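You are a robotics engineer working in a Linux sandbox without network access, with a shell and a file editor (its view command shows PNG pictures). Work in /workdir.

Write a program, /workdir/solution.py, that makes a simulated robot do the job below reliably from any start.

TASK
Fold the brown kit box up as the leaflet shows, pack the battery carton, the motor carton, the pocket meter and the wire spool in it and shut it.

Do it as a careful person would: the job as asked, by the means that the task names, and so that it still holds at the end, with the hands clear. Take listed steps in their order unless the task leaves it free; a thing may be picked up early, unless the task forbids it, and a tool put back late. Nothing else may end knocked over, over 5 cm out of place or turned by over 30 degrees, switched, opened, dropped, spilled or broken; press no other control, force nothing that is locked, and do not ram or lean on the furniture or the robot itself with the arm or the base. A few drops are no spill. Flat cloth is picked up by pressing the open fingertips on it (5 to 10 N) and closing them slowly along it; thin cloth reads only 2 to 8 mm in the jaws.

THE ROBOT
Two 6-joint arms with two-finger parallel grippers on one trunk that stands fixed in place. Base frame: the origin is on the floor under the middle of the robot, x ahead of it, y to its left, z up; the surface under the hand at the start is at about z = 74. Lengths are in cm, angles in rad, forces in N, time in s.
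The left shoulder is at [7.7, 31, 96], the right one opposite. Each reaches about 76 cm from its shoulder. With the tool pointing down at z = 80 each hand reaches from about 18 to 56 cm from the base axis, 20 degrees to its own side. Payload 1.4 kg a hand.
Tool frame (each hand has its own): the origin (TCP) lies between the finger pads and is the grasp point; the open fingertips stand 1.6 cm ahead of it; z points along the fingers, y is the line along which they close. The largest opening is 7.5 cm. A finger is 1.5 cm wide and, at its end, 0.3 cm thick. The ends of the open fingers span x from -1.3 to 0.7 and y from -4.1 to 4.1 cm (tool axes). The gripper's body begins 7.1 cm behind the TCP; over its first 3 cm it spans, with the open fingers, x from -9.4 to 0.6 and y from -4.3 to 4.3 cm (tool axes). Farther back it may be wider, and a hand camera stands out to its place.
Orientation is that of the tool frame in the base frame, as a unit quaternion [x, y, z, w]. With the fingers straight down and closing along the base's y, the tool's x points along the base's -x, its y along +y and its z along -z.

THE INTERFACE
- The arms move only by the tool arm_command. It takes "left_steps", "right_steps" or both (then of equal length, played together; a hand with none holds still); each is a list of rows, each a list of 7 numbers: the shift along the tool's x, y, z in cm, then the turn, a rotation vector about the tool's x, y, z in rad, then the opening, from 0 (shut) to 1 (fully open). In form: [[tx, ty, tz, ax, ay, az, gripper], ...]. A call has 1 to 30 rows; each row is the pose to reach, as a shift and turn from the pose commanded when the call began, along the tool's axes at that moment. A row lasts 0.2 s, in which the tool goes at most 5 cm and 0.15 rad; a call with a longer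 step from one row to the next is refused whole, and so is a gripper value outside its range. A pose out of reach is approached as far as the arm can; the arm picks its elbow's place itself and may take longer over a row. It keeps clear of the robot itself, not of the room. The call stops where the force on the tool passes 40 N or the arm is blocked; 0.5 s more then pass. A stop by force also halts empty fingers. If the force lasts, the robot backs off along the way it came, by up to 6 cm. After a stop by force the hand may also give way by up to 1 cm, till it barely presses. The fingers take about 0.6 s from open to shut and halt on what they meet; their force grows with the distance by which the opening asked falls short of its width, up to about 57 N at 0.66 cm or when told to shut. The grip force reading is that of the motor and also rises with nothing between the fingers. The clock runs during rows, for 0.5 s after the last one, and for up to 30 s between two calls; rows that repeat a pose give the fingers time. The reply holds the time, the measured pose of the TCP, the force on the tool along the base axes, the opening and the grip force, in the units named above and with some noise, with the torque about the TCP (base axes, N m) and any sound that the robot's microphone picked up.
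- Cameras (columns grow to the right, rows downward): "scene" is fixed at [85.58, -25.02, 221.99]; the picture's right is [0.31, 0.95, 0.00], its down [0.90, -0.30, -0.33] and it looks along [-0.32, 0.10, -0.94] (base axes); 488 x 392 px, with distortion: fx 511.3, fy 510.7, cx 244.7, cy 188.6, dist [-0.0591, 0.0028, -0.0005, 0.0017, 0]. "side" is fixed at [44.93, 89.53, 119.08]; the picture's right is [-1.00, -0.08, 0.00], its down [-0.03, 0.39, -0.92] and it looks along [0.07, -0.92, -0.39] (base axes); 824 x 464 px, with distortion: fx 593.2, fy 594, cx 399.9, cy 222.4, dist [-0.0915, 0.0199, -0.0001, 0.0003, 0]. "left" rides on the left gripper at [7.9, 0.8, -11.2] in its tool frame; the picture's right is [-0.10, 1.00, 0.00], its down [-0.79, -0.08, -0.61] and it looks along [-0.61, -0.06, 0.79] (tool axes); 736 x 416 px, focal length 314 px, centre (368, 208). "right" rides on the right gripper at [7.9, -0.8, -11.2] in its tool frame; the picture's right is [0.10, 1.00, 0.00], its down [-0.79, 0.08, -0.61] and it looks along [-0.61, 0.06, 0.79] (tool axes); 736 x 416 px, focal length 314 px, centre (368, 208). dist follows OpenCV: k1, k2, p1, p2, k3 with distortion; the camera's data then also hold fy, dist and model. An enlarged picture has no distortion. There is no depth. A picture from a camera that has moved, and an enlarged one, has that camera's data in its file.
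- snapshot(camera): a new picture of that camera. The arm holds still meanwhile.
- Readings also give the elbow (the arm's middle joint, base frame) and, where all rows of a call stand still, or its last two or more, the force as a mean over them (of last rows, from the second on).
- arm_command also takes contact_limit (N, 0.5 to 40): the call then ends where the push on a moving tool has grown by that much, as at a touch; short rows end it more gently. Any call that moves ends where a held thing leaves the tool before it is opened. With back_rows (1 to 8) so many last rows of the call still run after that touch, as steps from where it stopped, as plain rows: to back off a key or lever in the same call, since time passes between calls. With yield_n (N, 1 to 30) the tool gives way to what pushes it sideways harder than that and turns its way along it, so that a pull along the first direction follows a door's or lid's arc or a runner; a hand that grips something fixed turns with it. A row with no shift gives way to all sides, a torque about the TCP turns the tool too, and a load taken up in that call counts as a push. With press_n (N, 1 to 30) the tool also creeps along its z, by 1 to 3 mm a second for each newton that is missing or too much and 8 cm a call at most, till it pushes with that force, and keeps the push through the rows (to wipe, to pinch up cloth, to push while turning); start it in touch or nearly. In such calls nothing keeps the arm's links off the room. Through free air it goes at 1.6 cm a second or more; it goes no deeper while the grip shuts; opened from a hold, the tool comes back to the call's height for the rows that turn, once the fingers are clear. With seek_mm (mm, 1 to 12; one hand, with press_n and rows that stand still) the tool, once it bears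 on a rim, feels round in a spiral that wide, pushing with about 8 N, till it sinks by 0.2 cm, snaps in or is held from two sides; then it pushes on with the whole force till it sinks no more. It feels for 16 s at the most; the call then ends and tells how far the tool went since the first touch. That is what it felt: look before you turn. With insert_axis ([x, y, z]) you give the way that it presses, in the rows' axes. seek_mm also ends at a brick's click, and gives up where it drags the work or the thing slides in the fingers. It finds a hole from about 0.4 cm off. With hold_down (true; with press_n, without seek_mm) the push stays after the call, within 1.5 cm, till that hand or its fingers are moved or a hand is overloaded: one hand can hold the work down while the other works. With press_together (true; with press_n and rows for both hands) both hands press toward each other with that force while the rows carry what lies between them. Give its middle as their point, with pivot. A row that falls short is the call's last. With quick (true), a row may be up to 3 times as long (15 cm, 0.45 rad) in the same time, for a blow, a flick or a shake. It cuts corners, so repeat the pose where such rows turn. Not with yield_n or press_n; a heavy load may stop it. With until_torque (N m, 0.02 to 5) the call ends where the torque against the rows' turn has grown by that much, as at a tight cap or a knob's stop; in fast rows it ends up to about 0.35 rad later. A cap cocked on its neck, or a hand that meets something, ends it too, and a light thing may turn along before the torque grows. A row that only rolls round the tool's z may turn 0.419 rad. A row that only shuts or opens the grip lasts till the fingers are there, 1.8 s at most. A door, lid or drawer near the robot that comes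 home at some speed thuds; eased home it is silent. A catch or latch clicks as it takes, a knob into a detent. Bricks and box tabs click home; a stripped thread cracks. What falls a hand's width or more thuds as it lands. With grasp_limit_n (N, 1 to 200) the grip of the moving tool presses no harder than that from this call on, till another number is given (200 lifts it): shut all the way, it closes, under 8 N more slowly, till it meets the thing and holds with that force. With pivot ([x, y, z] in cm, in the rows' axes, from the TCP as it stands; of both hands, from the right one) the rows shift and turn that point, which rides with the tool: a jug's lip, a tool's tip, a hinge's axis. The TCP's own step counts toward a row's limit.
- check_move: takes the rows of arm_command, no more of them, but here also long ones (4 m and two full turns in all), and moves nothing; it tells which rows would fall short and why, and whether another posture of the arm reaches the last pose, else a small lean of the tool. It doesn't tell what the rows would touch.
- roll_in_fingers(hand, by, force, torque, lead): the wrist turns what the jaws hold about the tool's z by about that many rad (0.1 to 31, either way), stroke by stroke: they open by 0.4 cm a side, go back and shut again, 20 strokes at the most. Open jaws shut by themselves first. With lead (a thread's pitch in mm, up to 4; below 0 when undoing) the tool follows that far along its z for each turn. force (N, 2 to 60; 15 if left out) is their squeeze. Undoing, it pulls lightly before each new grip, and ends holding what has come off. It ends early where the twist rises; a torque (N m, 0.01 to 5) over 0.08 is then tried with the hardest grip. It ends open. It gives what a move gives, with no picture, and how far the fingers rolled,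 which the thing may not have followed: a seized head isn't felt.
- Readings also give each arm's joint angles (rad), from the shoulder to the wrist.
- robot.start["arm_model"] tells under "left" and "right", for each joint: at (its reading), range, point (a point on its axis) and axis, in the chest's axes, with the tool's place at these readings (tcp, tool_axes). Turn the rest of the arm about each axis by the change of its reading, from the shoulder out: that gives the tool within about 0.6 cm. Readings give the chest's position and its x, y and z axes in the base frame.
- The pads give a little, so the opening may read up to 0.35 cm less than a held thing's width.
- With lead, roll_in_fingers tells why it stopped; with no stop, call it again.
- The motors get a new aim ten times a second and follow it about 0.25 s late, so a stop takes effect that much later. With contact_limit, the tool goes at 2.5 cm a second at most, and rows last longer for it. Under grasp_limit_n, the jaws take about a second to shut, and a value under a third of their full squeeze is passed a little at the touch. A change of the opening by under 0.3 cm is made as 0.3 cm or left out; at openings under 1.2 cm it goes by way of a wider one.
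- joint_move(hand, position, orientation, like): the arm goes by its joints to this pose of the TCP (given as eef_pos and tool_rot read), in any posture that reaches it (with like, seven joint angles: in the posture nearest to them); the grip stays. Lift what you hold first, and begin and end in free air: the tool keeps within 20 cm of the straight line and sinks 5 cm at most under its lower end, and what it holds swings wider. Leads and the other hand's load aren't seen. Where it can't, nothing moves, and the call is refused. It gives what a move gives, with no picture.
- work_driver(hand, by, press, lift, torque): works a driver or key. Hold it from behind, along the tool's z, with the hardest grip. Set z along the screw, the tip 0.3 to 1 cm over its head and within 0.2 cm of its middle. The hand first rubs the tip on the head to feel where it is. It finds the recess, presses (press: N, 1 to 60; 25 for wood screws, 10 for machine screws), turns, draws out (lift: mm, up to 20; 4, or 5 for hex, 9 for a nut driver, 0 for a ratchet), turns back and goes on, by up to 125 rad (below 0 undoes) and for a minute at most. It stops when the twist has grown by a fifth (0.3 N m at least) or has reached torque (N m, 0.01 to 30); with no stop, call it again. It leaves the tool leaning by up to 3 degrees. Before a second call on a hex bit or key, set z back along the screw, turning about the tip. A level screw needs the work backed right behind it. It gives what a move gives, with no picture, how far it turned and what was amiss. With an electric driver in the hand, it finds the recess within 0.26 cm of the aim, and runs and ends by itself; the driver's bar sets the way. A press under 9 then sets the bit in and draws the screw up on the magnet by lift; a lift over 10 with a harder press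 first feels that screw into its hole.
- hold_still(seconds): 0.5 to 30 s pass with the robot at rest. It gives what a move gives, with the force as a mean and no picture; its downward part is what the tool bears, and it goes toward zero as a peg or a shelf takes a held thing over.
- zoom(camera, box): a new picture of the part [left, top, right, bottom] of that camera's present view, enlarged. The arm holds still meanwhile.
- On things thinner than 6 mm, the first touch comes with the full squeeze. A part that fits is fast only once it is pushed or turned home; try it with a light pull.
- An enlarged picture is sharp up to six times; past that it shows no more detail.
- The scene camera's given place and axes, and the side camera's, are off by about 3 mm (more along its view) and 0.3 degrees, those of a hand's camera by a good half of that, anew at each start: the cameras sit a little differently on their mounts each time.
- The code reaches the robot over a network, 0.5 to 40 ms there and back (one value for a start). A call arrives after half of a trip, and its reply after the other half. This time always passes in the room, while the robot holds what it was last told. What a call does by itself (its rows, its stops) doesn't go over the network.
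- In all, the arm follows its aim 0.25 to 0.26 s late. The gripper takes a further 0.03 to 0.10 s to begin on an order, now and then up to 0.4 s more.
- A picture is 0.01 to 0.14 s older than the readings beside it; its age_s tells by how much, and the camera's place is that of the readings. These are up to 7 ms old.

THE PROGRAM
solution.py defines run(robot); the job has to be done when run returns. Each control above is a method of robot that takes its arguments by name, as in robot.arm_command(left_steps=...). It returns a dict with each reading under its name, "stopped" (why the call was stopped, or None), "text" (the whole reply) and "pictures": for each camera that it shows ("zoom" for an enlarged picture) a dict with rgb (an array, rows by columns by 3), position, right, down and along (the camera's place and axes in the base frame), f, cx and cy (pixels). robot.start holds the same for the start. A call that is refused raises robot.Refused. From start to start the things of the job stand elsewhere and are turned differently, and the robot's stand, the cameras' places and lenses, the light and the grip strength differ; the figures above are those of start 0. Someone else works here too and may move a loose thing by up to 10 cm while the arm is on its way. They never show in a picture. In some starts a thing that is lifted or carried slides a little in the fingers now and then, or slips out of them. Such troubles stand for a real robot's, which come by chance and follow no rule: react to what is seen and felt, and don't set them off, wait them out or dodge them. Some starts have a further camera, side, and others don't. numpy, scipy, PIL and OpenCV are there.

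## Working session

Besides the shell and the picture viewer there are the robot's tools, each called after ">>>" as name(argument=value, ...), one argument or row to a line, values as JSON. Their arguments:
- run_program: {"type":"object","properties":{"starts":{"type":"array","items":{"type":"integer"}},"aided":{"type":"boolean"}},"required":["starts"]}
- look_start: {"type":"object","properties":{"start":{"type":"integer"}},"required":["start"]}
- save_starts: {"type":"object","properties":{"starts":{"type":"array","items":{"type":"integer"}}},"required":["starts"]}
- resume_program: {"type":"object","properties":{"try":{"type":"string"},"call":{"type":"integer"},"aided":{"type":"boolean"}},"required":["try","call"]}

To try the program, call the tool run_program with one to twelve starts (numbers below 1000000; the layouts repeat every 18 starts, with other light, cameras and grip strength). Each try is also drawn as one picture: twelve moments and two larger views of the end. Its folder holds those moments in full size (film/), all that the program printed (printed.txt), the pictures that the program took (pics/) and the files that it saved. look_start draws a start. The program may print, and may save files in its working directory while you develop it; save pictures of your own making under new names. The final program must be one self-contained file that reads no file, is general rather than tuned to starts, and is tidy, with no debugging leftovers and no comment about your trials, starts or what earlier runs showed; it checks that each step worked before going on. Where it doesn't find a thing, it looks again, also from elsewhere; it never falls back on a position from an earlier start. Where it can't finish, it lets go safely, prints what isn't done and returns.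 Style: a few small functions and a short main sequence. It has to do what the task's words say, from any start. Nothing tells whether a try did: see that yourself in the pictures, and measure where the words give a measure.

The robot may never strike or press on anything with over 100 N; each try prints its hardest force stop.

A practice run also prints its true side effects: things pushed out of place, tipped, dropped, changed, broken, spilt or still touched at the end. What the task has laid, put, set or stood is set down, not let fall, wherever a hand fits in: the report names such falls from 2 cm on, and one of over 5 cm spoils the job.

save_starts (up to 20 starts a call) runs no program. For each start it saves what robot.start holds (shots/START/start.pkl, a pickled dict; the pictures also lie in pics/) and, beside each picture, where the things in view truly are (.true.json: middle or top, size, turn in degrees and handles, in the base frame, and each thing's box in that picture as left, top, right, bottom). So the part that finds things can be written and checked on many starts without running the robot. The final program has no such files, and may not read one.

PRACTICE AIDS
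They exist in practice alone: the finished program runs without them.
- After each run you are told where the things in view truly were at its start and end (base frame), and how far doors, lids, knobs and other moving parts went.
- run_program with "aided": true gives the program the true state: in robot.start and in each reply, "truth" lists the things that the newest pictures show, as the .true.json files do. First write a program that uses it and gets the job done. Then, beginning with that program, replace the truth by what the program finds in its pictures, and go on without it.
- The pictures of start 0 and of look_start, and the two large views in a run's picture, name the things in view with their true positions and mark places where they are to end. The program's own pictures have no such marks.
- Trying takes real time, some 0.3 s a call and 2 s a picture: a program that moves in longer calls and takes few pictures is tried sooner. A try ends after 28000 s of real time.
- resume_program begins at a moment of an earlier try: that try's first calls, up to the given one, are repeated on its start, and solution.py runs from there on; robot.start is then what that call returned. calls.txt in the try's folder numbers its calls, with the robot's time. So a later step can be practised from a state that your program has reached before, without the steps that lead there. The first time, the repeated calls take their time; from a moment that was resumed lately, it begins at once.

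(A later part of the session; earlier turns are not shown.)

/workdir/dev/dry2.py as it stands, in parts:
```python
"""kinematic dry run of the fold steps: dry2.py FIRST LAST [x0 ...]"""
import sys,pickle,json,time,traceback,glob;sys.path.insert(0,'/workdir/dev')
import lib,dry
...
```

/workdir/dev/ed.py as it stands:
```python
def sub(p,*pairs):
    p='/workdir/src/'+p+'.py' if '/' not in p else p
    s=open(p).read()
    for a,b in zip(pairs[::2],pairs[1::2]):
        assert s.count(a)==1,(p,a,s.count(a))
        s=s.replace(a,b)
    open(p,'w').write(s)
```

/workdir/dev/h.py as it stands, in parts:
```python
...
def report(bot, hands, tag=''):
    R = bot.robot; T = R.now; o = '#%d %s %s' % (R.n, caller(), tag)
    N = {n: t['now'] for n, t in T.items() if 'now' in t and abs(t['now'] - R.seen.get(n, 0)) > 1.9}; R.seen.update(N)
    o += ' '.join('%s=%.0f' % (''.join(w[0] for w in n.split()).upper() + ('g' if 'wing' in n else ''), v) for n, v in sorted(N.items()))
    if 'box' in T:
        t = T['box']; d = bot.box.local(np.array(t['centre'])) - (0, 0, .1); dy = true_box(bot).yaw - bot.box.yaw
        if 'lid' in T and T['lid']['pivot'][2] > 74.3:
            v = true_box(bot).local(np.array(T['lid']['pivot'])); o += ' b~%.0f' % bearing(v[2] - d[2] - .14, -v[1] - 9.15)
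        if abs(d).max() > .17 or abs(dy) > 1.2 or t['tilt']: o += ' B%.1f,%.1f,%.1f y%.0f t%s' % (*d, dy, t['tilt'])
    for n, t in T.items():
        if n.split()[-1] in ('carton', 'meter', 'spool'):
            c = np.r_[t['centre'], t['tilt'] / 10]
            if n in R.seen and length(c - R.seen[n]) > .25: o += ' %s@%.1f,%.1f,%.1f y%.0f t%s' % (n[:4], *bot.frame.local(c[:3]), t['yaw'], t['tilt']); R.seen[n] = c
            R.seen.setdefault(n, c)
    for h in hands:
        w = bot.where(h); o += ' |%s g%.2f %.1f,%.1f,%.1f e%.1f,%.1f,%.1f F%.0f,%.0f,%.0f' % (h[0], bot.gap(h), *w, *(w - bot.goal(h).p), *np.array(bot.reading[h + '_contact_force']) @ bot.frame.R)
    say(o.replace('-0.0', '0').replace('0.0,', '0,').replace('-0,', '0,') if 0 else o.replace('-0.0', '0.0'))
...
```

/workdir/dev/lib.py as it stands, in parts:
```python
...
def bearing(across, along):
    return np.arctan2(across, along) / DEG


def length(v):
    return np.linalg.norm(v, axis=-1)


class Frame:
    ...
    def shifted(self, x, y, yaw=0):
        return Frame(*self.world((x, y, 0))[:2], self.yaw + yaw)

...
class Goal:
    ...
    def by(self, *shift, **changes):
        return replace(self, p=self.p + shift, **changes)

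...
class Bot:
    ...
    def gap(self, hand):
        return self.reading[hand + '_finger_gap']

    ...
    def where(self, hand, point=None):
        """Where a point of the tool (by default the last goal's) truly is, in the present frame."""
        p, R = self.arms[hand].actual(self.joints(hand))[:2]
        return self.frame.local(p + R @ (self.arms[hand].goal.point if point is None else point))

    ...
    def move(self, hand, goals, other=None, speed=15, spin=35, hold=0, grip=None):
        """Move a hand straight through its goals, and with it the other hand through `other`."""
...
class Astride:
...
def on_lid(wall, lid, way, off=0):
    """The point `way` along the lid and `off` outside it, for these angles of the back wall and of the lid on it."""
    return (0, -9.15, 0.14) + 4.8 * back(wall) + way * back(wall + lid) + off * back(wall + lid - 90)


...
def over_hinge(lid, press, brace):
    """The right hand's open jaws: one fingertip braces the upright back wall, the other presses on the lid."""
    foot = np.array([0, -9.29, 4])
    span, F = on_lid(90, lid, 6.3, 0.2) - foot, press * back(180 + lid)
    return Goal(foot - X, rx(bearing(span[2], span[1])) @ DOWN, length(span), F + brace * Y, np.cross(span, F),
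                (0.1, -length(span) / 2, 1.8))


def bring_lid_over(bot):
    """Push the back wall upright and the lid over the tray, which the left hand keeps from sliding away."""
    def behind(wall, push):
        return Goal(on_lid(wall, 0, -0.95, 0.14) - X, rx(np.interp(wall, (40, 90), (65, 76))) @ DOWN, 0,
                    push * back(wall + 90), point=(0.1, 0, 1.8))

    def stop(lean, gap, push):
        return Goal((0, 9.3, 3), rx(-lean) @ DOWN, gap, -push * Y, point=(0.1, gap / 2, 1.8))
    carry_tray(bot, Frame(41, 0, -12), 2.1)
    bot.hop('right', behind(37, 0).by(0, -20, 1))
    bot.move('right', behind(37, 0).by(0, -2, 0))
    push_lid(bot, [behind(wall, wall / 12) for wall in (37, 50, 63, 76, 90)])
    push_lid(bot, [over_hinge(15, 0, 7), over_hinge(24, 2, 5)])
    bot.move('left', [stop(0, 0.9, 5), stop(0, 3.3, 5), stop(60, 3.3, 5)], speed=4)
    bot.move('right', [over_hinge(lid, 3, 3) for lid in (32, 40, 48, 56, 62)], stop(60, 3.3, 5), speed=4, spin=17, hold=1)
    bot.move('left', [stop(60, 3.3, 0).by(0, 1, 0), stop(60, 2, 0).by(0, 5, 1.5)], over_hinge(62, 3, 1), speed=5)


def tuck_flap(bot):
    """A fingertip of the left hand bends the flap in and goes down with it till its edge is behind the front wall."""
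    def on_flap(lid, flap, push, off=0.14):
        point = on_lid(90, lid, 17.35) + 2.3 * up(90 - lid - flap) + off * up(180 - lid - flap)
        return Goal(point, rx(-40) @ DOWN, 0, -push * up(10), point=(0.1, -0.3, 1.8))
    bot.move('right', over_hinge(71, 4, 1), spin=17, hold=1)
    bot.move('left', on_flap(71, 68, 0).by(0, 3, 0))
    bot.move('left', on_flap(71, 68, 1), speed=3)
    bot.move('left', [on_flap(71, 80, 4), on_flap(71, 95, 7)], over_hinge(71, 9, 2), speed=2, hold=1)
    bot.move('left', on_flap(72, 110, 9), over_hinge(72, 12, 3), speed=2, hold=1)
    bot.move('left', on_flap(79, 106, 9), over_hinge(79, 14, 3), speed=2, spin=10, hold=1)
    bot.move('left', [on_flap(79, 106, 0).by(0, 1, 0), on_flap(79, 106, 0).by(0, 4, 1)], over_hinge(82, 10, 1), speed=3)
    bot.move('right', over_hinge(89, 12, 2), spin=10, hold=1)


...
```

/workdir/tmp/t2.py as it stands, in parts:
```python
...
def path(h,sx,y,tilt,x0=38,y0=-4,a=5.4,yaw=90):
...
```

>>> run_program(
  starts=[36,39,45,40,41,42],
  aided=true,
)

```text
start 36: the program ran to its end; ended at 286 s after 162 calls; force stops 0; side effects: none; picture: runs/099_start36/film.png
truly, at the start (base frame, cm): brown kit box middle [41.7, -27.0, 74.1], turned -170.0 degrees; battery carton middle [42.9, 27.7, 74.8], turned 105.0 degrees; brown kit box inside top [41.7, -27.2, 74.3], turned -170.0 degrees; motor carton middle [42.5, 6.3, 75.1], turned 75.0 degrees; pocket meter middle [68.8, 7.2, 75.0], turned -96.0 degrees; wire spool middle [46.1, 16.0, 75.0], turned -116.0 degrees; brown kit box right front ear middle [28.9, -17.3, 74.1], turned to -0.0 degrees (shut 90.0, open 0.0); brown kit box right side middle [30.8, -28.9, 74.1], turned to 0.0 degrees (shut 90.0, open 0.0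); brown kit box front wall middle [39.8, -15.6, 74.1], turned to -0.0 degrees (shut 90.0, open 0.0); brown kit box wall top middle [39.3, -12.9, 74.1], turned to -0.0 degrees (shut 90.0, open 0.0); brown kit box inner wall middle [38.9, -10.2, 74.1], turned to 0.0 degrees (shut 90.0, open 0.0); brown kit box left front ear middle [50.6, -13.6, 74.1], turned to -0.0 degrees (shut 90.0, open 0.0); brown kit box right back ear middle [32.8, -40.2, 74.1], turned to 0.0 degrees (shut 90.0, open 0.0); brown kit box left side middle [52.6, -25.2, 74.1], turned to 0.0 degrees (shut 90.0, open 0.0); brown kit box back wall middle [43.7, -38.4, 74.1], turned to -0.0 degrees (shut 90.0, open 0.0); brown kit box left back ear middle [54.5, -36.5, 74.1], turned to 0.0 degrees (shut 90.0, open 0.0)
truly, at the end (base frame, cm): brown kit box middle [41.7, -27.0, 74.1], turned -170.0 degrees; battery carton middle [47.5, 29.8, 74.8], turned -180.0 degrees; brown kit box inside top [41.7, -27.2, 74.3], turned -170.0 degrees; motor carton middle [33.4, 29.9, 75.1], turned 180.0 degrees; pocket meter middle [68.8, 7.2, 75.0], turned -96.0 degrees; wire spool middle [40.6, 30.0, 75.0], turned -104.0 degrees; brown kit box right lid wing middle [35.6, -51.3, 74.1], turned to 0.0 degrees (shut 90.0, open 0.0); brown kit box right back ear middle [32.8, -40.2, 74.1], turned to 0.0 degrees (shut 90.0, open 0.0); brown kit box lid middle [45.5, -49.3, 74.1], turned to 0.0 degrees (shut 90.0, open 0.0); brown kit box back wall middle [43.7, -38.4, 74.1], turned to -0.0 degrees (shut 90.0, open 0.0); brown kit box right side middle [30.8, -28.9, 74.1], turned to 0.0 degrees (shut 90.0, open 0.0); brown kit box lid flap middle [47.3, -59.8, 74.1], turned to 0.0 degrees (shut 90.0, open 0.0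); brown kit box left lid wing middle [55.5, -48.0, 74.1], turned to 0.0 degrees (shut 90.0, open 0.0); brown kit box left back ear middle [54.5, -36.5, 74.1], turned to 0.0 degrees (shut 90.0, open 0.0); brown kit box right front ear middle [28.9, -17.3, 74.1], turned to -0.0 degrees (shut 90.0, open 0.0); brown kit box left side middle [52.6, -25.2, 74.1], turned to 0.0 degrees (shut 90.0, open 0.0)
truly, parts that move: brown kit box right front ear turns from 90 (shut) to 0 (open) degrees: -0 at the start, -0 to -0 on the way, -0 at the end; brown kit box right side turns from 90 (shut) to 0 (open) degrees: 0 at the start, 0 to 0 on the way, 0 at the end; brown kit box front wall turns from 90 (shut) to 0 (open) degrees: -0 at the start, -0 to -0 on the way, -0 at the end; brown kit box wall top turns from 90 (shut) to 0 (open) degrees: -0 at the start, -0 to -0 on the way, -0 at the end; brown kit box inner wall turns from 90 (shut) to 0 (open) degrees: 0 at the start, 0 to 0 on the way, 0 at the end; brown kit box left front ear turns from 90 (shut) to 0 (open) degrees: -0 at the start, -0 to -0 on the way, -0 at the end; brown kit box right back ear turns from 90 (shut) to 0 (open) degrees: 0 at the start, 0 to 0 on the way, 0 at the end; brown kit box left side turns from 90 (shut) to 0 (open) degrees: 0 at the start, 0 to 0 on the way, 0 at the end

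start 39: the program ran to its end; ended at 1275 s after 643 calls; force stops 0; side effects: none; picture: runs/099_start39/film.png
truly, at the start (base frame, cm): brown kit box middle [48.1, -15.3, 74.1], turned -175.0 degrees; battery carton middle [38.4, 19.2, 74.8], turned 78.0 degrees; brown kit box inside top [48.1, -15.5, 74.3], turned -175.0 degrees; motor carton middle [42.7, 9.0, 75.1], turned -166.0 degrees; pocket meter middle [55.1, 16.1, 75.0], turned 149.0 degrees; wire spool middle [55.1, 24.9, 75.0], turned -73.0 degrees; brown kit box right side middle [37.0, -16.3, 74.1], turned to 0.0 degrees (shut 90.0, open 0.0); brown kit box right front ear middle [36.0, -4.6, 74.1], turned to -0.0 degrees (shut 90.0, open 0.0); brown kit box right back ear middle [38.1, -27.8, 74.1], turned to 0.0 degrees (shut 90.0, open 0.0); brown kit box front wall middle [47.0, -3.8, 74.1], turned to -0.0 degrees (shut 90.0, open 0.0); brown kit box wall top middle [46.8, -1.1, 74.1], turned to -0.0 degrees (shut 90.0, open 0.0); brown kit box inner wall middle [46.5, 1.6, 74.1], turned to 0.0 degrees (shut 90.0, open 0.0); brown kit box back wall middle [49.1, -26.8, 74.1], turned to -0.0 degrees (shut 90.0, open 0.0); brown kit box right lid wing middle [40.1, -39.1, 74.1], turned to 0.0 degrees (shut 90.0, open 0.0); brown kit box left side middle [59.1, -14.3, 74.1], turned to 0.0 degrees (shut 90.0, open 0.0); brown kit box left front ear middle [58.0, -2.6, 74.1], turned to -0.0 degrees (shut 90.0, open 0.0)
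truly, at the end (base frame, cm): brown kit box middle [40.4, 0.0, 74.1], turned 167.0 degrees; battery carton middle [43.0, -3.8, 75.1], turned 166.0 degrees; brown kit box inside top [40.4, -0.2, 74.3], turned 167.0 degrees; motor carton middle [36.6, -2.1, 75.4], turned 166.0 degrees; pocket meter middle [44.6, 2.3, 75.3], turned 166.0 degrees; wire spool middle [37.8, 4.3, 75.3], turned -7.0 degrees
truly, parts that move: brown kit box right side turns from 90 (shut) to 0 (open) degrees: 0 at the start, 0 to 146.9 on the way, 89 at the end; brown kit box right front ear turns from 90 (shut) to 0 (open) degrees: -0 at the start, -28.4 to 144.7 on the way, 89.6 at the end; brown kit box right back ear turns from 90 (shut) to 0 (open) degrees: 0 at the start, -28.4 to 164.2 on the way, 88.7 at the end; brown kit box front wall turns from 90 (shut) to 0 (open) degrees: -0 at the start, -0 to 90.6 on the way, 89.4 at the end; brown kit box wall top turns from 90 (shut) to 0 (open) degrees: -0 at the start, -0.1 to 97.4 on the way, 83.3 at the end; brown kit box inner wall turns from 90 (shut) to 0 (open) degrees: 0 at the start, -0.1 to 108.3 on the way, 95.8 at the end; brown kit box back wall turns from 90 (shut) to 0 (open) degrees: -0 at the start, -1.1 to 90.6 on the way, 59.4 at the end; brown kit box right lid wing turns from 90 (shut) to 0 (open) degrees: 0 at the start, 0 to 151.4 on the way, 86.3 at the end

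start 45: the program ran to its end; ended at 1242 s after 626 calls; force stops 0; side effects: none; picture: runs/099_start45/film.png
truly, at the start (base frame, cm): brown kit box middle [50.0, -6.9, 74.1], turned -176.0 degrees; battery carton middle [59.3, 39.2, 74.8], turned 123.0 degrees; brown kit box inside top [50.0, -7.0, 74.3], turned -176.0 degrees; motor carton middle [35.0, 23.3, 75.1], turned -31.0 degrees; pocket meter middle [57.6, 18.9, 75.0], turned 28.0 degrees; wire spool middle [45.3, 21.3, 75.0], turned 89.0 degrees; brown kit box right side middle [39.0, -7.6, 74.1], turned to 0.0 degrees (shut 90.0, open 0.0); brown kit box right front ear middle [38.2, 4.1, 74.1], turned to -0.0 degrees (shut 90.0, open 0.0); brown kit box right back ear middle [39.8, -19.1, 74.1], turned to 0.0 degrees (shut 90.0, open 0.0); brown kit box inner wall middle [48.9, 10.1, 74.1], turned to 0.0 degrees (shut 90.0, open 0.0); brown kit box wall top middle [49.1, 7.4, 74.1], turned to -0.0 degrees (shut 90.0, open 0.0); brown kit box front wall middle [49.2, 4.7, 74.1], turned to -0.0 degrees (shut 90.0, open 0.0); brown kit box back wall middle [50.8, -18.4, 74.1], turned to -0.0 degrees (shut 90.0, open 0.0); brown kit box right lid wing middle [41.5, -30.4, 74.1], turned to 0.0 degrees (shut 90.0, open 0.0); brown kit box left front ear middle [60.3, 5.6, 74.1], turned to -0.0 degrees (shut 90.0, open 0.0); brown kit box lid middle [51.5, -29.4, 74.1], turned to 0.0 degrees (shut 90.0, open 0.0)
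truly, at the end (base frame, cm): brown kit box middle [40.4, 0.0, 74.1], turned 168.0 degrees; battery carton middle [43.2, -3.8, 75.1], turned 167.0 degrees; brown kit box inside top [40.4, -0.2, 74.3], turned 168.0 degrees; motor carton middle [36.4, -2.5, 75.4], turned -12.0 degrees; pocket meter middle [44.5, 2.5, 75.3], turned -12.0 degrees; wire spool middle [37.9, 3.9, 75.3], turned 116.0 degrees
truly, parts that move: brown kit box right side turns from 90 (shut) to 0 (open) degrees: 0 at the start, 0 to 146.3 on the way, 89 at the end; brown kit box right front ear turns from 90 (shut) to 0 (open) degrees: -0 at the start, -27.9 to 148 on the way, 89.6 at the end; brown kit box right back ear turns from 90 (shut) to 0 (open) degrees: 0 at the start, -27.9 to 162.5 on the way, 88.7 at the end; brown kit box inner wall turns from 90 (shut) to 0 (open) degrees: 0 at the start, -0.1 to 109.2 on the way, 94.7 at the end; brown kit box wall top turns from 90 (shut) to 0 (open) degrees: -0 at the start, -0.1 to 97.7 on the way, 84.4 at the end; brown kit box front wall turns from 90 (shut) to 0 (open) degrees: -0 at the start, -0 to 90.7 on the way, 89.4 at the end; brown kit box back wall turns from 90 (shut) to 0 (open) degrees: -0 at the start, -1.4 to 90.6 on the way, 60.2 at the end; brown kit box right lid wing turns from 90 (shut) to 0 (open) degrees: 0 at the start, 0 to 151.5 on the way, 86.4 at the end

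start 40: the program ran to its end; ended at 961 s after 484 calls; force stops 0; side effects: none; picture: runs/099_start40/film.png
truly, at the start (base frame, cm): brown kit box middle [37.3, -13.9, 74.1], turned 167.0 degrees; battery carton middle [29.8, 24.0, 74.8], turned 165.0 degrees; brown kit box inside top [37.2, -14.0, 74.3], turned 167.0 degrees; motor carton middle [46.8, 11.7, 75.1], turned -11.0 degrees; pocket meter middle [37.5, 15.8, 75.0], turned -69.0 degrees; wire spool middle [28.1, 12.9, 75.0], turned -84.0 degrees; brown kit box right side middle [26.5, -11.4, 74.1], turned to 0.0 degrees (shut 90.0, open 0.0); brown kit box right front ear middle [29.2, 0.1, 74.1], turned to -0.0 degrees (shut 90.0, open 0.0); brown kit box right back ear middle [23.9, -22.6, 74.1], turned to 0.0 degrees (shut 90.0, open 0.0); brown kit box inner wall middle [41.1, 2.7, 74.1], turned to 0.0 degrees (shut 90.0, open 0.0); brown kit box front wall middle [39.9, -2.6, 74.1], turned to -0.0 degrees (shut 90.0, open 0.0); brown kit box wall top middle [40.5, 0.1, 74.1], turned to -0.0 degrees (shut 90.0, open 0.0); brown kit box back wall middle [34.6, -25.2, 74.1], turned to -0.0 degrees (shut 90.0, open 0.0); brown kit box left side middle [48.0, -16.4, 74.1], turned to 0.0 degrees (shut 90.0, open 0.0); brown kit box left front ear middle [50.7, -5.0, 74.1], turned to -0.0 degrees (shut 90.0, open 0.0); brown kit box right lid wing middle [22.2, -33.9, 74.1], turned to 0.0 degrees (shut 90.0, open 0.0)
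truly, at the end (base frame, cm): brown kit box middle [38.2, 6.0, 74.1], turned -179.0 degrees; battery carton middle [42.0, 2.8, 75.1], turned -179.0 degrees; brown kit box inside top [38.2, 5.9, 74.3], turned -179.0 degrees; motor carton middle [35.3, 2.9, 75.4], turned 91.0 degrees; pocket meter middle [42.1, 9.4, 75.3], turned 1.0 degrees; wire spool middle [40.2, 29.8, 75.0], turned -9.0 degrees; brown kit box lid flap middle [38.5, -19.9, 89.7], turned to 64.6 degrees (shut 90.0, open 0.0); brown kit box right front ear middle [32.4, 14.8, 76.6], turned to 89.6 degrees (shut 90.0, open 0.0); brown kit box right lid wing middle [30.1, -12.9, 83.8], turned to 86.1 degrees (shut 90.0, open 0.0); brown kit box wall top middle [38.1, 14.9, 79.0], turned to 87.7 degrees (shut 90.0, open 0.0); brown kit box front wall middle [38.1, 15.2, 76.6], turned to 89.4 degrees (shut 90.0, open 0.0); brown kit box inner wall middle [38.1, 14.5, 76.6], turned to 91.5 degrees (shut 90.0, open 0.0); brown kit box lid middle [38.4, -13.8, 82.2], turned to 10.2 degrees (shut 90.0, open 0.0); brown kit box left front ear middle [43.9, 14.9, 76.6], turned to 89.6 degrees (shut 90.0, open 0.0)
truly, parts that move: brown kit box right side turns from 90 (shut) to 0 (open) degrees: 0 at the start, 0 to 144.6 on the way, 89.2 at the end; brown kit box right front ear turns from 90 (shut) to 0 (open) degrees: -0 at the start, -23.5 to 147.9 on the way, 89.6 at the end; brown kit box right back ear turns from 90 (shut) to 0 (open) degrees: 0 at the start, -23.5 to 162 on the way, 91.9 at the end; brown kit box inner wall turns from 90 (shut) to 0 (open) degrees: 0 at the start, -0.3 to 109.6 on the way, 91.5 at the end; brown kit box front wall turns from 90 (shut) to 0 (open) degrees: -0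 at the start, -0 to 90.6 on the way, 89.4 at the end; brown kit box wall top turns from 90 (shut) to 0 (open) degrees: -0 at the start, -0.2 to 97.6 on the way, 87.7 at the end; brown kit box back wall turns from 90 (shut) to 0 (open) degrees: -0 at the start, -0.6 to 39.6 on the way, 30.4 at the end; brown kit box left side turns from 90 (shut) to 0 (open) degrees: 0 at the start, 0 to 120.3 on the way, 89.2 at the end

start 41: the program ran to its end; ended at 843 s after 426 calls; force stops 1, the hardest at 40 N; side effects: none; picture: runs/099_start41/film.png
truly, at the start (base frame, cm): brown kit box middle [49.1, -12.3, 74.1], turned -178.0 degrees; battery carton middle [40.0, 18.1, 74.8], turned -115.0 degrees; brown kit box inside top [49.1, -12.4, 74.3], turned -178.0 degrees; motor carton middle [49.0, 18.0, 75.1], turned -66.0 degrees; pocket meter middle [46.0, 30.8, 75.0], turned -150.0 degrees; wire spool middle [56.6, 22.4, 75.0], turned 13.0 degrees; brown kit box right front ear middle [37.6, -0.9, 74.1], turned to -0.0 degrees (shut 90.0, open 0.0); brown kit box right side middle [38.1, -12.7, 74.1], turned to 0.0 degrees (shut 90.0, open 0.0); brown kit box right back ear middle [38.5, -24.2, 74.1], turned to 0.0 degrees (shut 90.0, open 0.0); brown kit box front wall middle [48.7, -0.7, 74.1], turned to -0.0 degrees (shut 90.0, open 0.0); brown kit box wall top middle [48.6, 2.1, 74.1], turned to -0.0 degrees (shut 90.0, open 0.0); brown kit box inner wall middle [48.5, 4.7, 74.1], turned to 0.0 degrees (shut 90.0, open 0.0); brown kit box back wall middle [49.6, -23.8, 74.1], turned to -0.0 degrees (shut 90.0, open 0.0); brown kit box right lid wing middle [39.9, -35.6, 74.1], turned to 0.0 degrees (shut 90.0, open 0.0); brown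 kit box left front ear middle [59.7, -0.1, 74.1], turned to -0.0 degrees (shut 90.0, open 0.0); brown kit box left side middle [60.2, -11.8, 74.1], turned to 0.0 degrees (shut 90.0, open 0.0)
truly, at the end (base frame, cm): brown kit box middle [41.3, -7.3, 74.1], turned -178.0 degrees; battery carton middle [34.4, 30.0, 74.8], turned -179.0 degrees; brown kit box inside top [41.3, -7.5, 74.3], turned -178.0 degrees; motor carton middle [41.2, 29.8, 75.1], turned -1.0 degrees; pocket meter middle [48.2, 30.1, 75.0], turned -179.0 degrees; wire spool middle [54.9, 29.8, 75.0], turned 25.0 degrees; brown kit box lid flap middle [42.5, -40.5, 74.2], turned to 0.0 degrees (shut 90.0, open 0.0); brown kit box right lid wing middle [32.1, -30.7, 74.2], turned to 0.1 degrees (shut 90.0, open 0.0); brown kit box lid middle [42.1, -30.0, 74.1], turned to -0.0 degrees (shut 90.0, open 0.0); brown kit box right back ear middle [34.1, -16.8, 77.6], turned to 83.5 degrees (shut 90.0, open 0.0); brown kit box left lid wing middle [52.2, -29.9, 74.2], turned to 1.0 degrees (shut 90.0, open 0.0); brown kit box back wall middle [41.7, -18.9, 74.1], turned to 0.0 degrees (shut 90.0, open 0.0)
truly, parts that move: brown kit box right front ear turns from 90 (shut) to 0 (open) degrees: -0 at the start, -1.1 to 166.2 on the way, 94.8 at the end; brown kit box right side turns from 90 (shut) to 0 (open) degrees: 0 at the start, 0 to 134.5 on the way, 60.7 at the end; brown kit box right back ear turns from 90 (shut) to 0 (open) degrees: 0 at the start, -0.5 to 147.5 on the way, 83.5 at the end; brown kit box front wall turns from 90 (shut) to 0 (open) degrees: -0 at the start, -0 to 0.9 on the way, 0.1 at the end; brown kit box wall top turns from 90 (shut) to 0 (open) degrees: -0 at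 the start, -0.2 to -0 on the way, -0.1 at the end; brown kit box inner wall turns from 90 (shut) to 0 (open) degrees: 0 at the start, -0.1 to 0 on the way, -0.1 at the end; brown kit box back wall turns from 90 (shut) to 0 (open) degrees: -0 at the start, -0.8 to 0.7 on the way, 0 at the end; brown kit box right lid wing turns from 90 (shut) to 0 (open) degrees: 0 at the start, 0 to 0.1 on the way, 0.1 at the end

start 42: the program ran to its end; ended at 1234 s after 624 calls; force stops 0; side effects: none; picture: runs/099_start42/film.png
truly, at the start (base frame, cm): brown kit box middle [38.2, -15.1, 74.1], turned 154.0 degrees; battery carton middle [63.7, 11.1, 74.8], turned -6.0 degrees; brown kit box inside top [38.1, -15.3, 74.3], turned 154.0 degrees; motor carton middle [48.0, 24.5, 75.1], turned 20.0 degrees; pocket meter middle [51.9, 10.3, 75.0], turned -159.0 degrees; wire spool middle [39.2, 15.9, 75.0], turned -79.0 degrees; brown kit box right side middle [28.2, -10.3, 74.1], turned to 0.0 degrees (shut 90.0, open 0.0); brown kit box right front ear middle [33.4, 0.3, 74.1], turned to -0.0 degrees (shut 90.0, open 0.0); brown kit box front wall middle [43.2, -4.7, 74.1], turned to -0.0 degrees (shut 90.0, open 0.0); brown kit box right back ear middle [23.2, -20.6, 74.1], turned to 0.0 degrees (shut 90.0, open 0.0); brown kit box back wall middle [33.1, -25.5, 74.1], turned to -0.0 degrees (shut 90.0, open 0.0); brown kit box wall top middle [44.4, -2.2, 74.1], turned to -0.0 degrees (shut 90.0, open 0.0); brown kit box inner wall middle [45.6, 0.2, 74.1], turned to -0.0 degrees (shut 90.0, open 0.0); brown kit box left side middle [48.1, -20.0, 74.1], turned to -0.0 degrees (shut 90.0, open 0.0); brown kit box left front ear middle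 [53.2, -9.4, 74.1], turned to -0.0 degrees (shut 90.0, open 0.0); brown kit box left back ear middle [43.0, -30.3, 74.1], turned to 0.0 degrees (shut 90.0, open 0.0)
truly, at the end (base frame, cm): brown kit box middle [41.0, 0.2, 74.1], turned 168.0 degrees; battery carton middle [43.4, -3.3, 75.1], turned -12.0 degrees; brown kit box inside top [41.0, 0.1, 74.3], turned 168.0 degrees; motor carton middle [37.4, -2.1, 75.4], turned -13.0 degrees; pocket meter middle [45.2, 2.9, 75.3], turned 168.0 degrees; wire spool middle [38.3, 4.3, 75.3], turned -59.0 degrees
truly, parts that move: brown kit box right side turns from 90 (shut) to 0 (open) degrees: 0 at the start, 0 to 154.1 on the way, 89.6 at the end; brown kit box right front ear turns from 90 (shut) to 0 (open) degrees: -0 at the start, -55.6 to 150.8 on the way, 89.6 at the end; brown kit box front wall turns from 90 (shut) to 0 (open) degrees: -0 at the start, -0 to 90.6 on the way, 89.4 at the end; brown kit box right back ear turns from 90 (shut) to 0 (open) degrees: 0 at the start, -55.6 to 165.6 on the way, 89.3 at the end; brown kit box back wall turns from 90 (shut) to 0 (open) degrees: -0 at the start, -0.8 to 90.7 on the way, 60 at the end; brown kit box wall top turns from 90 (shut) to 0 (open) degrees: -0 at the start, -0.2 to 97.7 on the way, 85.1 at the end; brown kit box inner wall turns from 90 (shut) to 0 (open) degrees: -0 at the start, -0.2 to 110.4 on the way, 94 at the end; brown kit box left side turns from 90 (shut) to 0 (open) degrees: -0 at the start, -0 to 131.1 on the way, 89 at the end
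```

```bash
cd /workdir; ./V 099 "== [!FEDl]|!! " 170 24 | grep -v "click, click"
```

```text
--- 099_start36
== ! clear_table: there is no way to move the pocket meter [959, 871]
== ! clear_table: there is no way to move the pocket meter [959, 871]
== ! clear_table: there is no way to move the pocket meter [959, 871]
== ! clear_table: there is no way to move the pocket meter [959, 871]
== FAIL clear_table GivenUp()  [('attempt', 1494)]
== END BW=0 FW=0 IW=0 LBE=0 LFE=0 LLWg=0 LS=0 L=0 LF=0 RBE=0 RFE=0 RLWg=0 RS=0 WT=-0
--- 099_start39
== ! clear_table: the battery carton is not in the jaws [959, 870, 894, 905, 282, 286]
== lid (37, 11) 38 11 2
== lid (37, 8) 36 11 0
== lid (37, 8) 35 10 -1
== ! shut: the lid did not stay shut [1465]
== ! shut: the lid did not stay shut [1465]
== ! shut: the lid did not stay shut [1465]
== ! shut: the lid did not stay shut [1465]
== FAIL shut GivenUp()  [('attempt', 1494)]
== END BW=59 FW=89 IW=96 LBE=88 LFE=90 LLWg=86 LS=89 L=57 LF=38 RBE=89 RFE=90 RLWg=86 RS=89 WT=83
--- 099_start40
== lid (37, 12) 38 11 2
== lid (37, 9) 36 11 -1
== lid (37, 9) 38 8 -1
== ! pack: there is no way to move the wire spool [1404, 871]
== ! pack: there is no way to move the wire spool [1404, 871]
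== ! pack: there is no way to move the wire spool [1404, 871]
== ! pack: there is no way to move the wire spool [1404, 871]
== FAIL pack GivenUp()  [('attempt', 1494)]
== END BW=30 FW=89 IW=92 LBE=88 LFE=90 LLWg=86 LS=89 L=10 LF=65 RBE=92 RFE=90 RLWg=86 RS=89 WT=88
--- 099_start41
#182 !!  row 3 (right hand): the force on the tool passed its limit at 40 N (the readings are from after the stop)
#264 !!  row 3 (right hand): the held thing left the tool
== ! fold_front: the near wall is not in the jaws [1238, 1167, 282, 286]
== ! fold_front: the near wall is not in the jaws [1238, 1167, 282, 286]
== ! fold_front: the near wall is not in the jaws [1238, 1167, 282, 286]
== ! fold_front: the near wall is not in the jaws [1238, 1167, 282, 286]
== FAIL fold_front GivenUp()  [('attempt', 1494)]
== END BW=0 FW=0 IW=0 LBE=97 LFE=74 LLWg=1 LS=68 L=0 LF=0 RBE=84 RFE=95 RLWg=0 RS=61 WT=-0
--- 099_start42
#349 !!  row 4 (left hand): the held thing left the tool
== lid (37, 13) 39 13 2
== lid (37, 7) 36 12 -6
== lid (37, 5) 32 12 -7
== ! shut: the lid did not stay shut [1465]
== ! shut: the lid did not stay shut [1465]
== ! shut: the lid did not stay shut [1465]
== ! shut: the lid did not stay shut [1465]
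== FAIL shut GivenUp()  [('attempt', 1494)]
== END BW=60 FW=89 IW=94 LBE=88 LFE=90 LLWg=87 LS=89 L=57 LF=25 RBE=89 RFE=90 RLWg=86 RS=90 WT=85
--- 099_start45
#354 !!  row 4 (left hand): the held thing left the tool
== lid (37, 13) 39 12 2
== lid (37, 10) 37 12 -1
== lid (37, 7) 34 11 -1
== ! shut: the lid did not stay shut [1465]
== ! shut: the lid did not stay shut [1465]
== ! shut: the lid did not stay shut [1465]
== ! shut: the lid did not stay shut [1465]
== FAIL shut GivenUp()  [('attempt', 1494)]
== END BW=60 FW=89 IW=95 LBE=89 LFE=90 LLWg=87 LS=89 L=57 LF=36 RBE=89 RFE=90 RLWg=86 RS=89 WT=84
```

```bash
cd /workdir; cat > S <<'E'
#!/bin/bash
# S RUNDIR STAGE [from] [n] [width]: log lines of a stage
sed -n "/^== $2 /,\$p" /workdir/runs/$1/log.txt | sed -E "s/^(#[0-9]+) [a-z_<>]+\./\1 /; s/(!! ).*\] stopped in/\1/; s/; the commanded.*//; s/-0([, ])/0\1/g; s/ y0 t0//; s/0\.0/0/g" | grep -vE "^#[0-9]+ (look|find_items|let_go|hand_picture):" | tail -n +${3:-1} | head -${4:-30} | cut -c1-${5:-170}
E
chmod +x S; ./S 099_start45 shut 1 28 190
```

```text
== shut call 494 t=0
#496 clamp:1262  |l g3.59 0,9.2,6.6 e0,0.4,0.1 F-1,1,1
#497 clamp:1262  |l g3.59 0.2,9.0,3.1 e0.2,0.2,0.1 F3,0,0
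#498 clamp:1263  |l g0.89 0.2,9.0,3.0 e0.2,0.2,0 F0,0,0
#499 carry_tray:1273  |l g0.89 0.2,9.0,3.0 e0.2,0.2,-0.4 F1,-1,-1
#500 carry_tray:1275  B-0.1,0.5,0 batt@3.6,-2.6,1.1 y169 t0 moto@-3.4,-2.9,1.4 y-11 t0 pock@3.3,3.8,1.3 y-11 t0 wire@-3.4,3.7,1.3 y117 t0 |l g0.89 0.1,9.5,2.9 e0.1,0.7,-0.1 F-3,0,9
#501 bring_lid_ov:1425  b~27 B-0.1,0.5,0 |r g00 -1.2,-32.7,8.3 e-0.2,-0.4,0.3 F-1,0,1
#502 bring_lid_ov:1425  b~27 B-0.1,0.5,0 |r g00 -1.4,-32.7,3.7 e-0.4,-0.4,0.4 F-2,2,3
#503 bring_lid_ov:1426 BW=30 b~29 B-0.1,0.5,0 |r g00 -1.3,-14.7,2.0 e-0.3,-0.4,-0.3 F1,-2,3
#504 push_lid:1286 BW=78 b~77 B-0.1,0.5,0 |r g00 -1.3,-9.3,3.8 e-0.3,0,-0.2 F0,-6,5 |l g0.89 -0.1,9.1,2.9 e-0.1,0.3,-0.1 F4,5,14
#505 push_lid:1286 BW=90 L=22 b~89 B-0.1,0.5,0 |r g7.24 -1.5,-9.3,3.5 e-0.5,0,-0.5 F0,-1,-2 |l g0.89 0,9.1,2.9 e0,0.3,-0.1 F2,4,14
#506 bring_lid_ov:1429 L=28 b~91 B-0.1,-0.3,0 batt@3.6,-3.4,1.1 y168 t0 moto@-3.5,-3.7,1.4 y-11 t0 pock@3.4,3.0,1.3 y-11 t0 wire@-3.4,2.8,1.3 y117 t0 |l g3.27 -0.1,8.8,3.3 e-0.1,-0.5,0.3 F7,
#507 bring_lid_ov:1430 L=67 b~91 B-0.1,-0.3,0 |r g6.94 -1.5,-9.3,3.5 e-0.5,0,-0.5 F-1,-3,2 |l g3.27 -0.1,8.8,3.3 e-0.1,-0.5,0.3 F-1,3,-0
#508 bring_lid_ov:1431  b~91 B-0.1,-0.3,0 |l g1.97 0.2,14.3,4.7 e0.2,0,0.2 F-10,-5,3 |r g6.94 -1.4,-9.5,3.4 e-0.4,-0.2,-0.6 F-1,0,1
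#509 tuck_flap:1439 L=78 b~91 B-0.1,-0.3,0 |r g6.94 -1.4,-9.6,3.3 e-0.4,-0.3,-0.7 F-1,-2,2
#510 tuck_flap:1440  b~91 B-0.1,-0.3,0 |l g00 0,11.9,8.7 e0,0,-0.2 F10,2,-2
#511 tuck_flap:1441  b~91 B-0.1,-0.3,0 |l g00 0,8.7,8.8 e0,-0.2,-0.1 F7,1,0
#512 tuck_flap:1442 L=84 LF=57 b~91 B-0.1,-0.3,0 |l g00 -0.4,5.8,9.2 e-0.4,-2.2,0.8 F-1,0,0 |r g6.94 -1.4,-9.6,2.7 e-0.4,-0.3,-1.3 F1,-2,4
#513 tuck_flap:1443 LF=46 b~91 B-0.1,-0.3,0 |l g00 -0.6,4.5,8.9 e-0.6,-2.9,0.9 F-2,0,1 |r g6.94 -1.4,-9.6,2.6 e-0.4,-0.3,-1.4 F-1,-4,6
#514 tuck_flap:1444 L=86 LF=38 b~90 |l g00 -0.6,4.7,7.0 e-0.6,-3.1,1.1 F-1,0,1 |r g6.64 -1.5,-9.5,3.0 e-0.5,-0.2,-1.0 F0,-3,10
#515 tuck_flap:1445  b~90 |l g00 -0.2,11.7,6.6 e-0.2,-0.1,-0.3 F0,0,-2 |r g6.64 -1.4,-9.5,3.4 e-0.4,-0.3,-0.6 F-1,-3,9
#516 tuck_flap:1446 LF=34 b~91 moto@-3.5,-3.4,1.4 y-11 t0 |r g6.62 -1.5,-9.6,3.9 e-0.5,-0.3,-0.1 F-2,-7,14
#517 press_lid:1451  b~91 |l g00 -0.1,11.9,7.7 e-0.1,-0.1,-0.3 F9,1,-2
#518 press_lid:1451 LF=31 b~91 |l g1.51 0,8.3,8.0 e0,0.1,0 F2,1,-0
#519 press_lid:1451  b~91 |l g1.51 0.2,8.3,7.5 e0.2,0.1,0.4 F0,-1,1
#520 press_lid:1452 LF=19 b~91 |l g1.51 0.2,8.4,5.3 e0.2,0.2,0.2 F1,-1,13
#521 press_lid:1453 wait  b~91 batt@3.6,-3.1,1.1 y168 t0 wire@-3.5,3.1,1.3 y117 t0
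#522 press_lid:1454 BW=59 LBE=88 L=56 RBE=89 b~59 |r g6.64 -1.4,-15.6,9.5 e-0.4,-0.3,-0.5 F0,-1,-1 |l g1.51 0,13.3,10.9 e0,0.1,-0.2 F-8,1,-2
```

```bash
cd /workdir; ./S 091_start11 shut 9 19 190
```

```text
#496 bring_lid_ov:1337  b~35 B0,0.4,0 |r g00 -0.9,-14.2,2.4 e0.1,0.1,0.1 F-1,-1,2
#497 push_lid:1221 BW=90 WT=90 b~91 B0,0.4,0 |r g00 -0.8,-8.6,4.7 e0.2,0.7,0.7 F0,-3,3 |l g0.90 0.2,9.0,2.9 e0.2,0.2,-0.1 F6,3,11
#498 push_lid:1221 L=22 b~89 B0,0.4,0 |r g7.28 -1.1,-8.7,4.0 e-0.1,0.6,0 F2,0,-6 |l g0.90 0.2,9.0,2.9 e0.2,0.2,-0.1 F4,3,15
#499 bring_lid_ov:1340 WT=88 b~91 B0,0.3,0 |l g3.31 -0.1,9.3,3.2 e-0.1,0,0.2 F-5,3,2
#500 bring_lid_ov:1341 L=59 b~91 B0,0.2,0 |r g6.99 -1.3,-8.9,4.0 e-0.3,0.4,0 F2,-2,2 |l g3.31 0,9.2,3.3 e0,-0.1,0.3 F-3,3,1
#501 bring_lid_ov:1342  b~91 B0,0.2,0 |l g2.00 0,14.1,4.8 e0,-0.2,0.3 F-1,-1,1 |r g6.99 -1.2,-8.9,4.1 e-0.2,0.4,0.1 F1,-1,1
#502 tuck_flap:1350 L=70 b~91 B0,0.2,0 |r g6.99 -1.2,-9.0,3.9 e-0.2,0.3,-0.1 F0,-1,2
#503 tuck_flap:1351  b~91 B0,0.2,0 |l g00 0.1,11.8,8.9 e0.1,-0.1,0 F4,1,0
#504 tuck_flap:1352 LF=70 b~91 B0,0.2,0 |l g00 0,8.9,8.9 e0,0,0 F7,2,-2
#505 tuck_flap:1353 BW=86 L=82 LF=91 b~86 batt@3.6,-2.9,1.1 y-13 t0 moto@-3.3,-3.0,1.4 y167 t0 pock@4.0,3.5,1.3 y168 t0 wire@-3.2,3.5,1.3 y-32 t0 |l g00 0,7.4,8.4 e0,-0.6,0.1 F1,4,0 |r g6.99
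#506 tuck_flap:1354  b~87 |l g00 0.1,7.2,7.9 e0.1,-0.2,-0.1 F0,8,-1 |r g6.96 -1.3,-9.3,3.1 e-0.3,-0.1,-0.9 F-2,-6,7
#507 tuck_flap:1355 BW=90 LBE=92 L=92 LF=88 b~89 batt@3.7,-3.2,1.1 y-14 t0 |l g00 -0.5,5.1,7.1 e-0.5,-2.7,1.1 F0,1,1 |r g6.70 -1.2,-9.3,2.6 e-0.2,-0.1,-1.4 F1,-3,6
#508 tuck_flap:1356  b~89 |l g00 0,11.6,7.1 e0,-0.2,0.1 F-4,-1,0 |r g6.67 -1.2,-9.5,2.9 e-0.2,-0.2,-1.1 F-1,-2,5
#509 tuck_flap:1357  b~90 |r g6.67 -1.2,-9.6,3.6 e-0.2,-0.3,-0.4 F-2,-4,10
#510 press_lid:1362  b~90 |l g00 -0.1,11.9,7.8 e-0.1,-0.2,-0.2 F0,0,-2
#511 press_lid:1362  b~90 |l g1.59 0,8.4,7.9 e0,0.2,-0.1 F-9,1,-0
#512 press_lid:1362  b~90 |l g1.59 0.3,8.0,7.6 e0.3,-0.2,0.5 F1,0,1
#513 press_lid:1363  b~90 |l g1.57 0.1,8.4,4.8 e0.1,0.2,-0.3 F2,-1,10
#514 press_lid:1364 wait  b~90
```

```bash
cd /workdir; cat > tmp/e5.py <<'E'
import sys;sys.path.insert(0,'/workdir/dev')
from ed import sub
sub('f_lid',
'''def bring_lid_over(bot):''','''def felt_lid(bot):
    """The lid's angle, from where the fingertip that presses on it stands."""
    _, y, z = bot.where('right', (0.1, bot.gap('right') / 2, 1.8)) - on_lid(90, 0, 0)
    return bearing(y, z) + 2


def bring_lid_over(bot):''',
'''    bot.move('left', [stop(60, 3.3, 0).by(0, 1, 0)''','''    bot.frame = bot.box = bot.box.shifted(0, bot.where('left')[1] - 9.1)
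    bot.move('left', [stop(60, 3.3, 0).by(0, 1, 0)''',
'''    bot.move('right', over_hinge(71, 4, 1), spin=17, hold=1)
''','''
    def lid_at(lid, press, brace):
        return over_hinge(lid + trim, press, brace)
    trim = 62 - felt_lid(bot)
    for _ in range(3):
        bot.move('right', lid_at(71, 4, 1), spin=17, hold=1)
        trim += 71 - felt_lid(bot)
        if abs(felt_lid(bot) - 71) < 1.5:
            break
''',
"over_hinge(71, 9, 2)","lid_at(71, 9, 2)","over_hinge(72, 12, 3)","lid_at(72, 12, 3)","over_hinge(79, 14, 3)","lid_at(79, 14, 3)","over_hinge(82, 10, 1)","lid_at(82, 10, 1)",
"over_hinge(89, 12, 2)","lid_at(89, 12, 2)")
sub('/workdir/dev/h.py',"    for h in hands:\n        w = bot.where(h)","    if R.stage == 'shut' and bot.gap('right') > 5: o += ' felt%.0f' % felt_lid(bot)\n    for h in hands:\n        w = bot.where(h)",
"if n in R.seen and length(c - R.seen[n]) > .25:","if n in R.seen and length(c - R.seen[n]) > (.25 if R.stage in ('pack', 'clear_table') else 15):")
E
python3 tmp/e5.py; ONCE=1 ./B none 099 shut
```

```text
099_start36 None
099_start39 511
099_start40 None
099_start42 492
099_start41 None
099_start45 494
```

>>> resume_program(
  try="099_start45",
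  call=494,
  aided=true,
)

```text
start 45: the program ran to its end; ended at 1040 s after 33 calls; force stops 0; side effects: none; picture: runs/100_start45/film.png
truly, at the start (base frame, cm): brown kit box middle [50.0, -6.9, 74.1], turned -176.0 degrees; battery carton middle [59.3, 39.2, 74.8], turned 123.0 degrees; brown kit box inside top [50.0, -7.0, 74.3], turned -176.0 degrees; motor carton middle [35.0, 23.3, 75.1], turned -31.0 degrees; pocket meter middle [57.6, 18.9, 75.0], turned 28.0 degrees; wire spool middle [45.3, 21.3, 75.0], turned 89.0 degrees; brown kit box right side middle [39.0, -7.6, 74.1], turned to 0.0 degrees (shut 90.0, open 0.0); brown kit box right front ear middle [38.2, 4.1, 74.1], turned to -0.0 degrees (shut 90.0, open 0.0); brown kit box right back ear middle [39.8, -19.1, 74.1], turned to 0.0 degrees (shut 90.0, open 0.0); brown kit box inner wall middle [48.9, 10.1, 74.1], turned to 0.0 degrees (shut 90.0, open 0.0); brown kit box wall top middle [49.1, 7.4, 74.1], turned to -0.0 degrees (shut 90.0, open 0.0); brown kit box front wall middle [49.2, 4.7, 74.1], turned to -0.0 degrees (shut 90.0, open 0.0); brown kit box back wall middle [50.8, -18.4, 74.1], turned to -0.0 degrees (shut 90.0, open 0.0); brown kit box right lid wing middle [41.5, -30.4, 74.1], turned to 0.0 degrees (shut 90.0, open 0.0); brown kit box left front ear middle [60.3, 5.6, 74.1], turned to -0.0 degrees (shut 90.0, open 0.0); brown kit box lid middle [51.5, -29.4, 74.1], turned to 0.0 degrees (shut 90.0, open 0.0)
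truly, at the end (base frame, cm): brown kit box middle [40.5, -0.1, 74.1], turned 168.0 degrees; battery carton middle [43.4, -3.9, 75.1], turned 168.0 degrees; brown kit box inside top [40.4, -0.2, 74.3], turned 168.0 degrees; motor carton middle [36.4, -2.7, 75.4], turned -12.0 degrees; pocket meter middle [44.5, 2.4, 75.3], turned -12.0 degrees; wire spool middle [37.9, 3.7, 75.3], turned 117.0 degrees
truly, parts that move: brown kit box right side turns from 90 (shut) to 0 (open) degrees: 0 at the start, 0 to 146.3 on the way, 89.2 at the end; brown kit box right front ear turns from 90 (shut) to 0 (open) degrees: -0 at the start, -27.9 to 148 on the way, 89.6 at the end; brown kit box right back ear turns from 90 (shut) to 0 (open) degrees: 0 at the start, -27.9 to 162.5 on the way, 89 at the end; brown kit box inner wall turns from 90 (shut) to 0 (open) degrees: 0 at the start, -0.1 to 109.2 on the way, 92.6 at the end; brown kit box wall top turns from 90 (shut) to 0 (open) degrees: -0 at the start, -0.1 to 97.7 on the way, 86.6 at the end; brown kit box front wall turns from 90 (shut) to 0 (open) degrees: -0 at the start, -0 to 90.7 on the way, 89.4 at the end; brown kit box back wall turns from 90 (shut) to 0 (open) degrees: -0 at the start, -1.4 to 90.6 on the way, 59.4 at the end; brown kit box right lid wing turns from 90 (shut) to 0 (open) degrees: 0 at the start, 0 to 151.5 on the way, 86.4 at the end
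```

```bash
cd /workdir; ./S 100_start45 shut 11 28 170
```

```text
#505 push_lid:1286 BW=90 L=22 b~90 B-0.1,0.5,0 felt27 |r g7.24 -1.4,-9.2,3.6 e-0.4,0,-0.4 F-2,0,-3 |l g0.89 0,9.1,2.9 e0,0.3,-0.1 F3,4,14
#506 bring_lid_ov:1435 L=28 b~91 B0,-0.3,0 felt28 |l g3.29 -0.1,8.8,3.3 e-0.1,-0.5,0.3 F-2,0,1
#507 bring_lid_ov:1436 L=67 b~91 B0,-0.3,0 felt68 |r g6.94 -1.4,-9.3,3.5 e-0.4,0,-0.5 F-2,-3,1 |l g3.27 -0.1,8.8,3.3 e-0.1,-0.5,0.3 F-2,3,1
#508 bring_lid_ov:1438  b~91 felt68 |l g1.97 0.1,14.3,4.7 e0.1,0,0.2 F-6,-4,2 |r g6.94 -1.3,-9.2,3.4 e-0.3,0.1,-0.6 F0,0,1
#509 tuck_flap:1451  b~91 felt70 |r g6.94 -1.3,-9.3,3.5 e-0.3,0,-0.5 F-2,-1,2
#510 tuck_flap:1455  b~91 felt70 |l g00 0.2,12.1,8.7 e0.2,0.2,-0.2 F7,2,-2
#511 tuck_flap:1456 LF=70 b~91 felt70 |l g00 -0.1,9.1,8.8 e-0.1,0.2,-0.2 F4,2,-1
#512 tuck_flap:1457 BW=86 L=82 LF=68 RBE=89 b~86 felt78 |l g00 -0.2,6.3,8.9 e-0.2,-1.6,0.6 F0,0,1 |r g6.94 -1.4,-9.6,2.8 e-0.4,-0.4,-1.2 F0,-1,4
#513 tuck_flap:1458 BW=90 LF=57 b~91 felt84 |l g00 -0.6,4.6,8.9 e-0.6,-2.8,0.9 F1,0,1 |r g6.94 -1.4,-9.3,2.4 e-0.4,0,-1.6 F0,-2,4
#514 tuck_flap:1459 L=86 LF=42 b~91 felt89 |l g00 -0.6,4.8,7.0 e-0.6,-3.1,1.0 F0,0,1 |r g6.94 -1.4,-9.6,2.6 e-0.4,-0.4,-1.4 F-1,-3,7
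#515 tuck_flap:1460 LF=37 b~91 felt89 |l g00 0,11.7,7.0 e0,-0.2,0 F-3,-1,0 |r g6.67 -1.3,-9.6,2.9 e-0.3,-0.3,-1.1 F-1,-2,6
#516 tuck_flap:1461  b~91 felt90 |r g6.64 -1.3,-9.7,3.5 e-0.3,-0.4,-0.5 F-4,-5,10
#517 press_lid:1466 LF=35 b~91 felt90 |l g00 -0.2,12.0,7.7 e-0.2,0,-0.3 F3,0,-1
#518 press_lid:1466  b~91 felt90 |l g1.46 0,8.2,7.8 e0,0,-0.2 F2,0,0
#519 press_lid:1466  b~91 felt90 |l g1.46 0.1,8.2,7.4 e0.1,0,0.3 F1,1,1
#520 press_lid:1467 LF=19 b~91 felt91 |l g1.46 0.2,8.4,5.2 e0.2,0.2,0.1 F1,-1,13
#521 press_lid:1468 wait  b~91 felt91
#522 press_lid:1469 BW=60 LBE=88 LLWg=87 L=56 b~60 felt3 |r g6.64 -1.4,-15.5,9.4 e-0.4,-0.2,-0.6 F0,0,-1 |l g1.46 -0.1,13.0,10.7 e-0.1,-0.2,-0.4 F-8,2,-2
#523 press_lid:1470 wait  b~60 felt3
== FAIL shut Trouble('the lid did not stay shut') Traceback (most recent call last):
  File "solution.py", line 1627, in run
    step(bot) if ONCE else attempt(bot, step)
    ~~~~^^^^^
  File "solution.py", line 1480, in shut
    raise Trouble('the lid did not stay shut')
<run_path>.Trouble: the lid did not stay shut
 [('shut', 1480)]
== END BW=59 FW=89 IW=93 LBE=88 LFE=90 LLWg=87 LS=89 L=56 LF=40 RBE=89 RFE=90 RLWg=86 RS=89 WT=87
```

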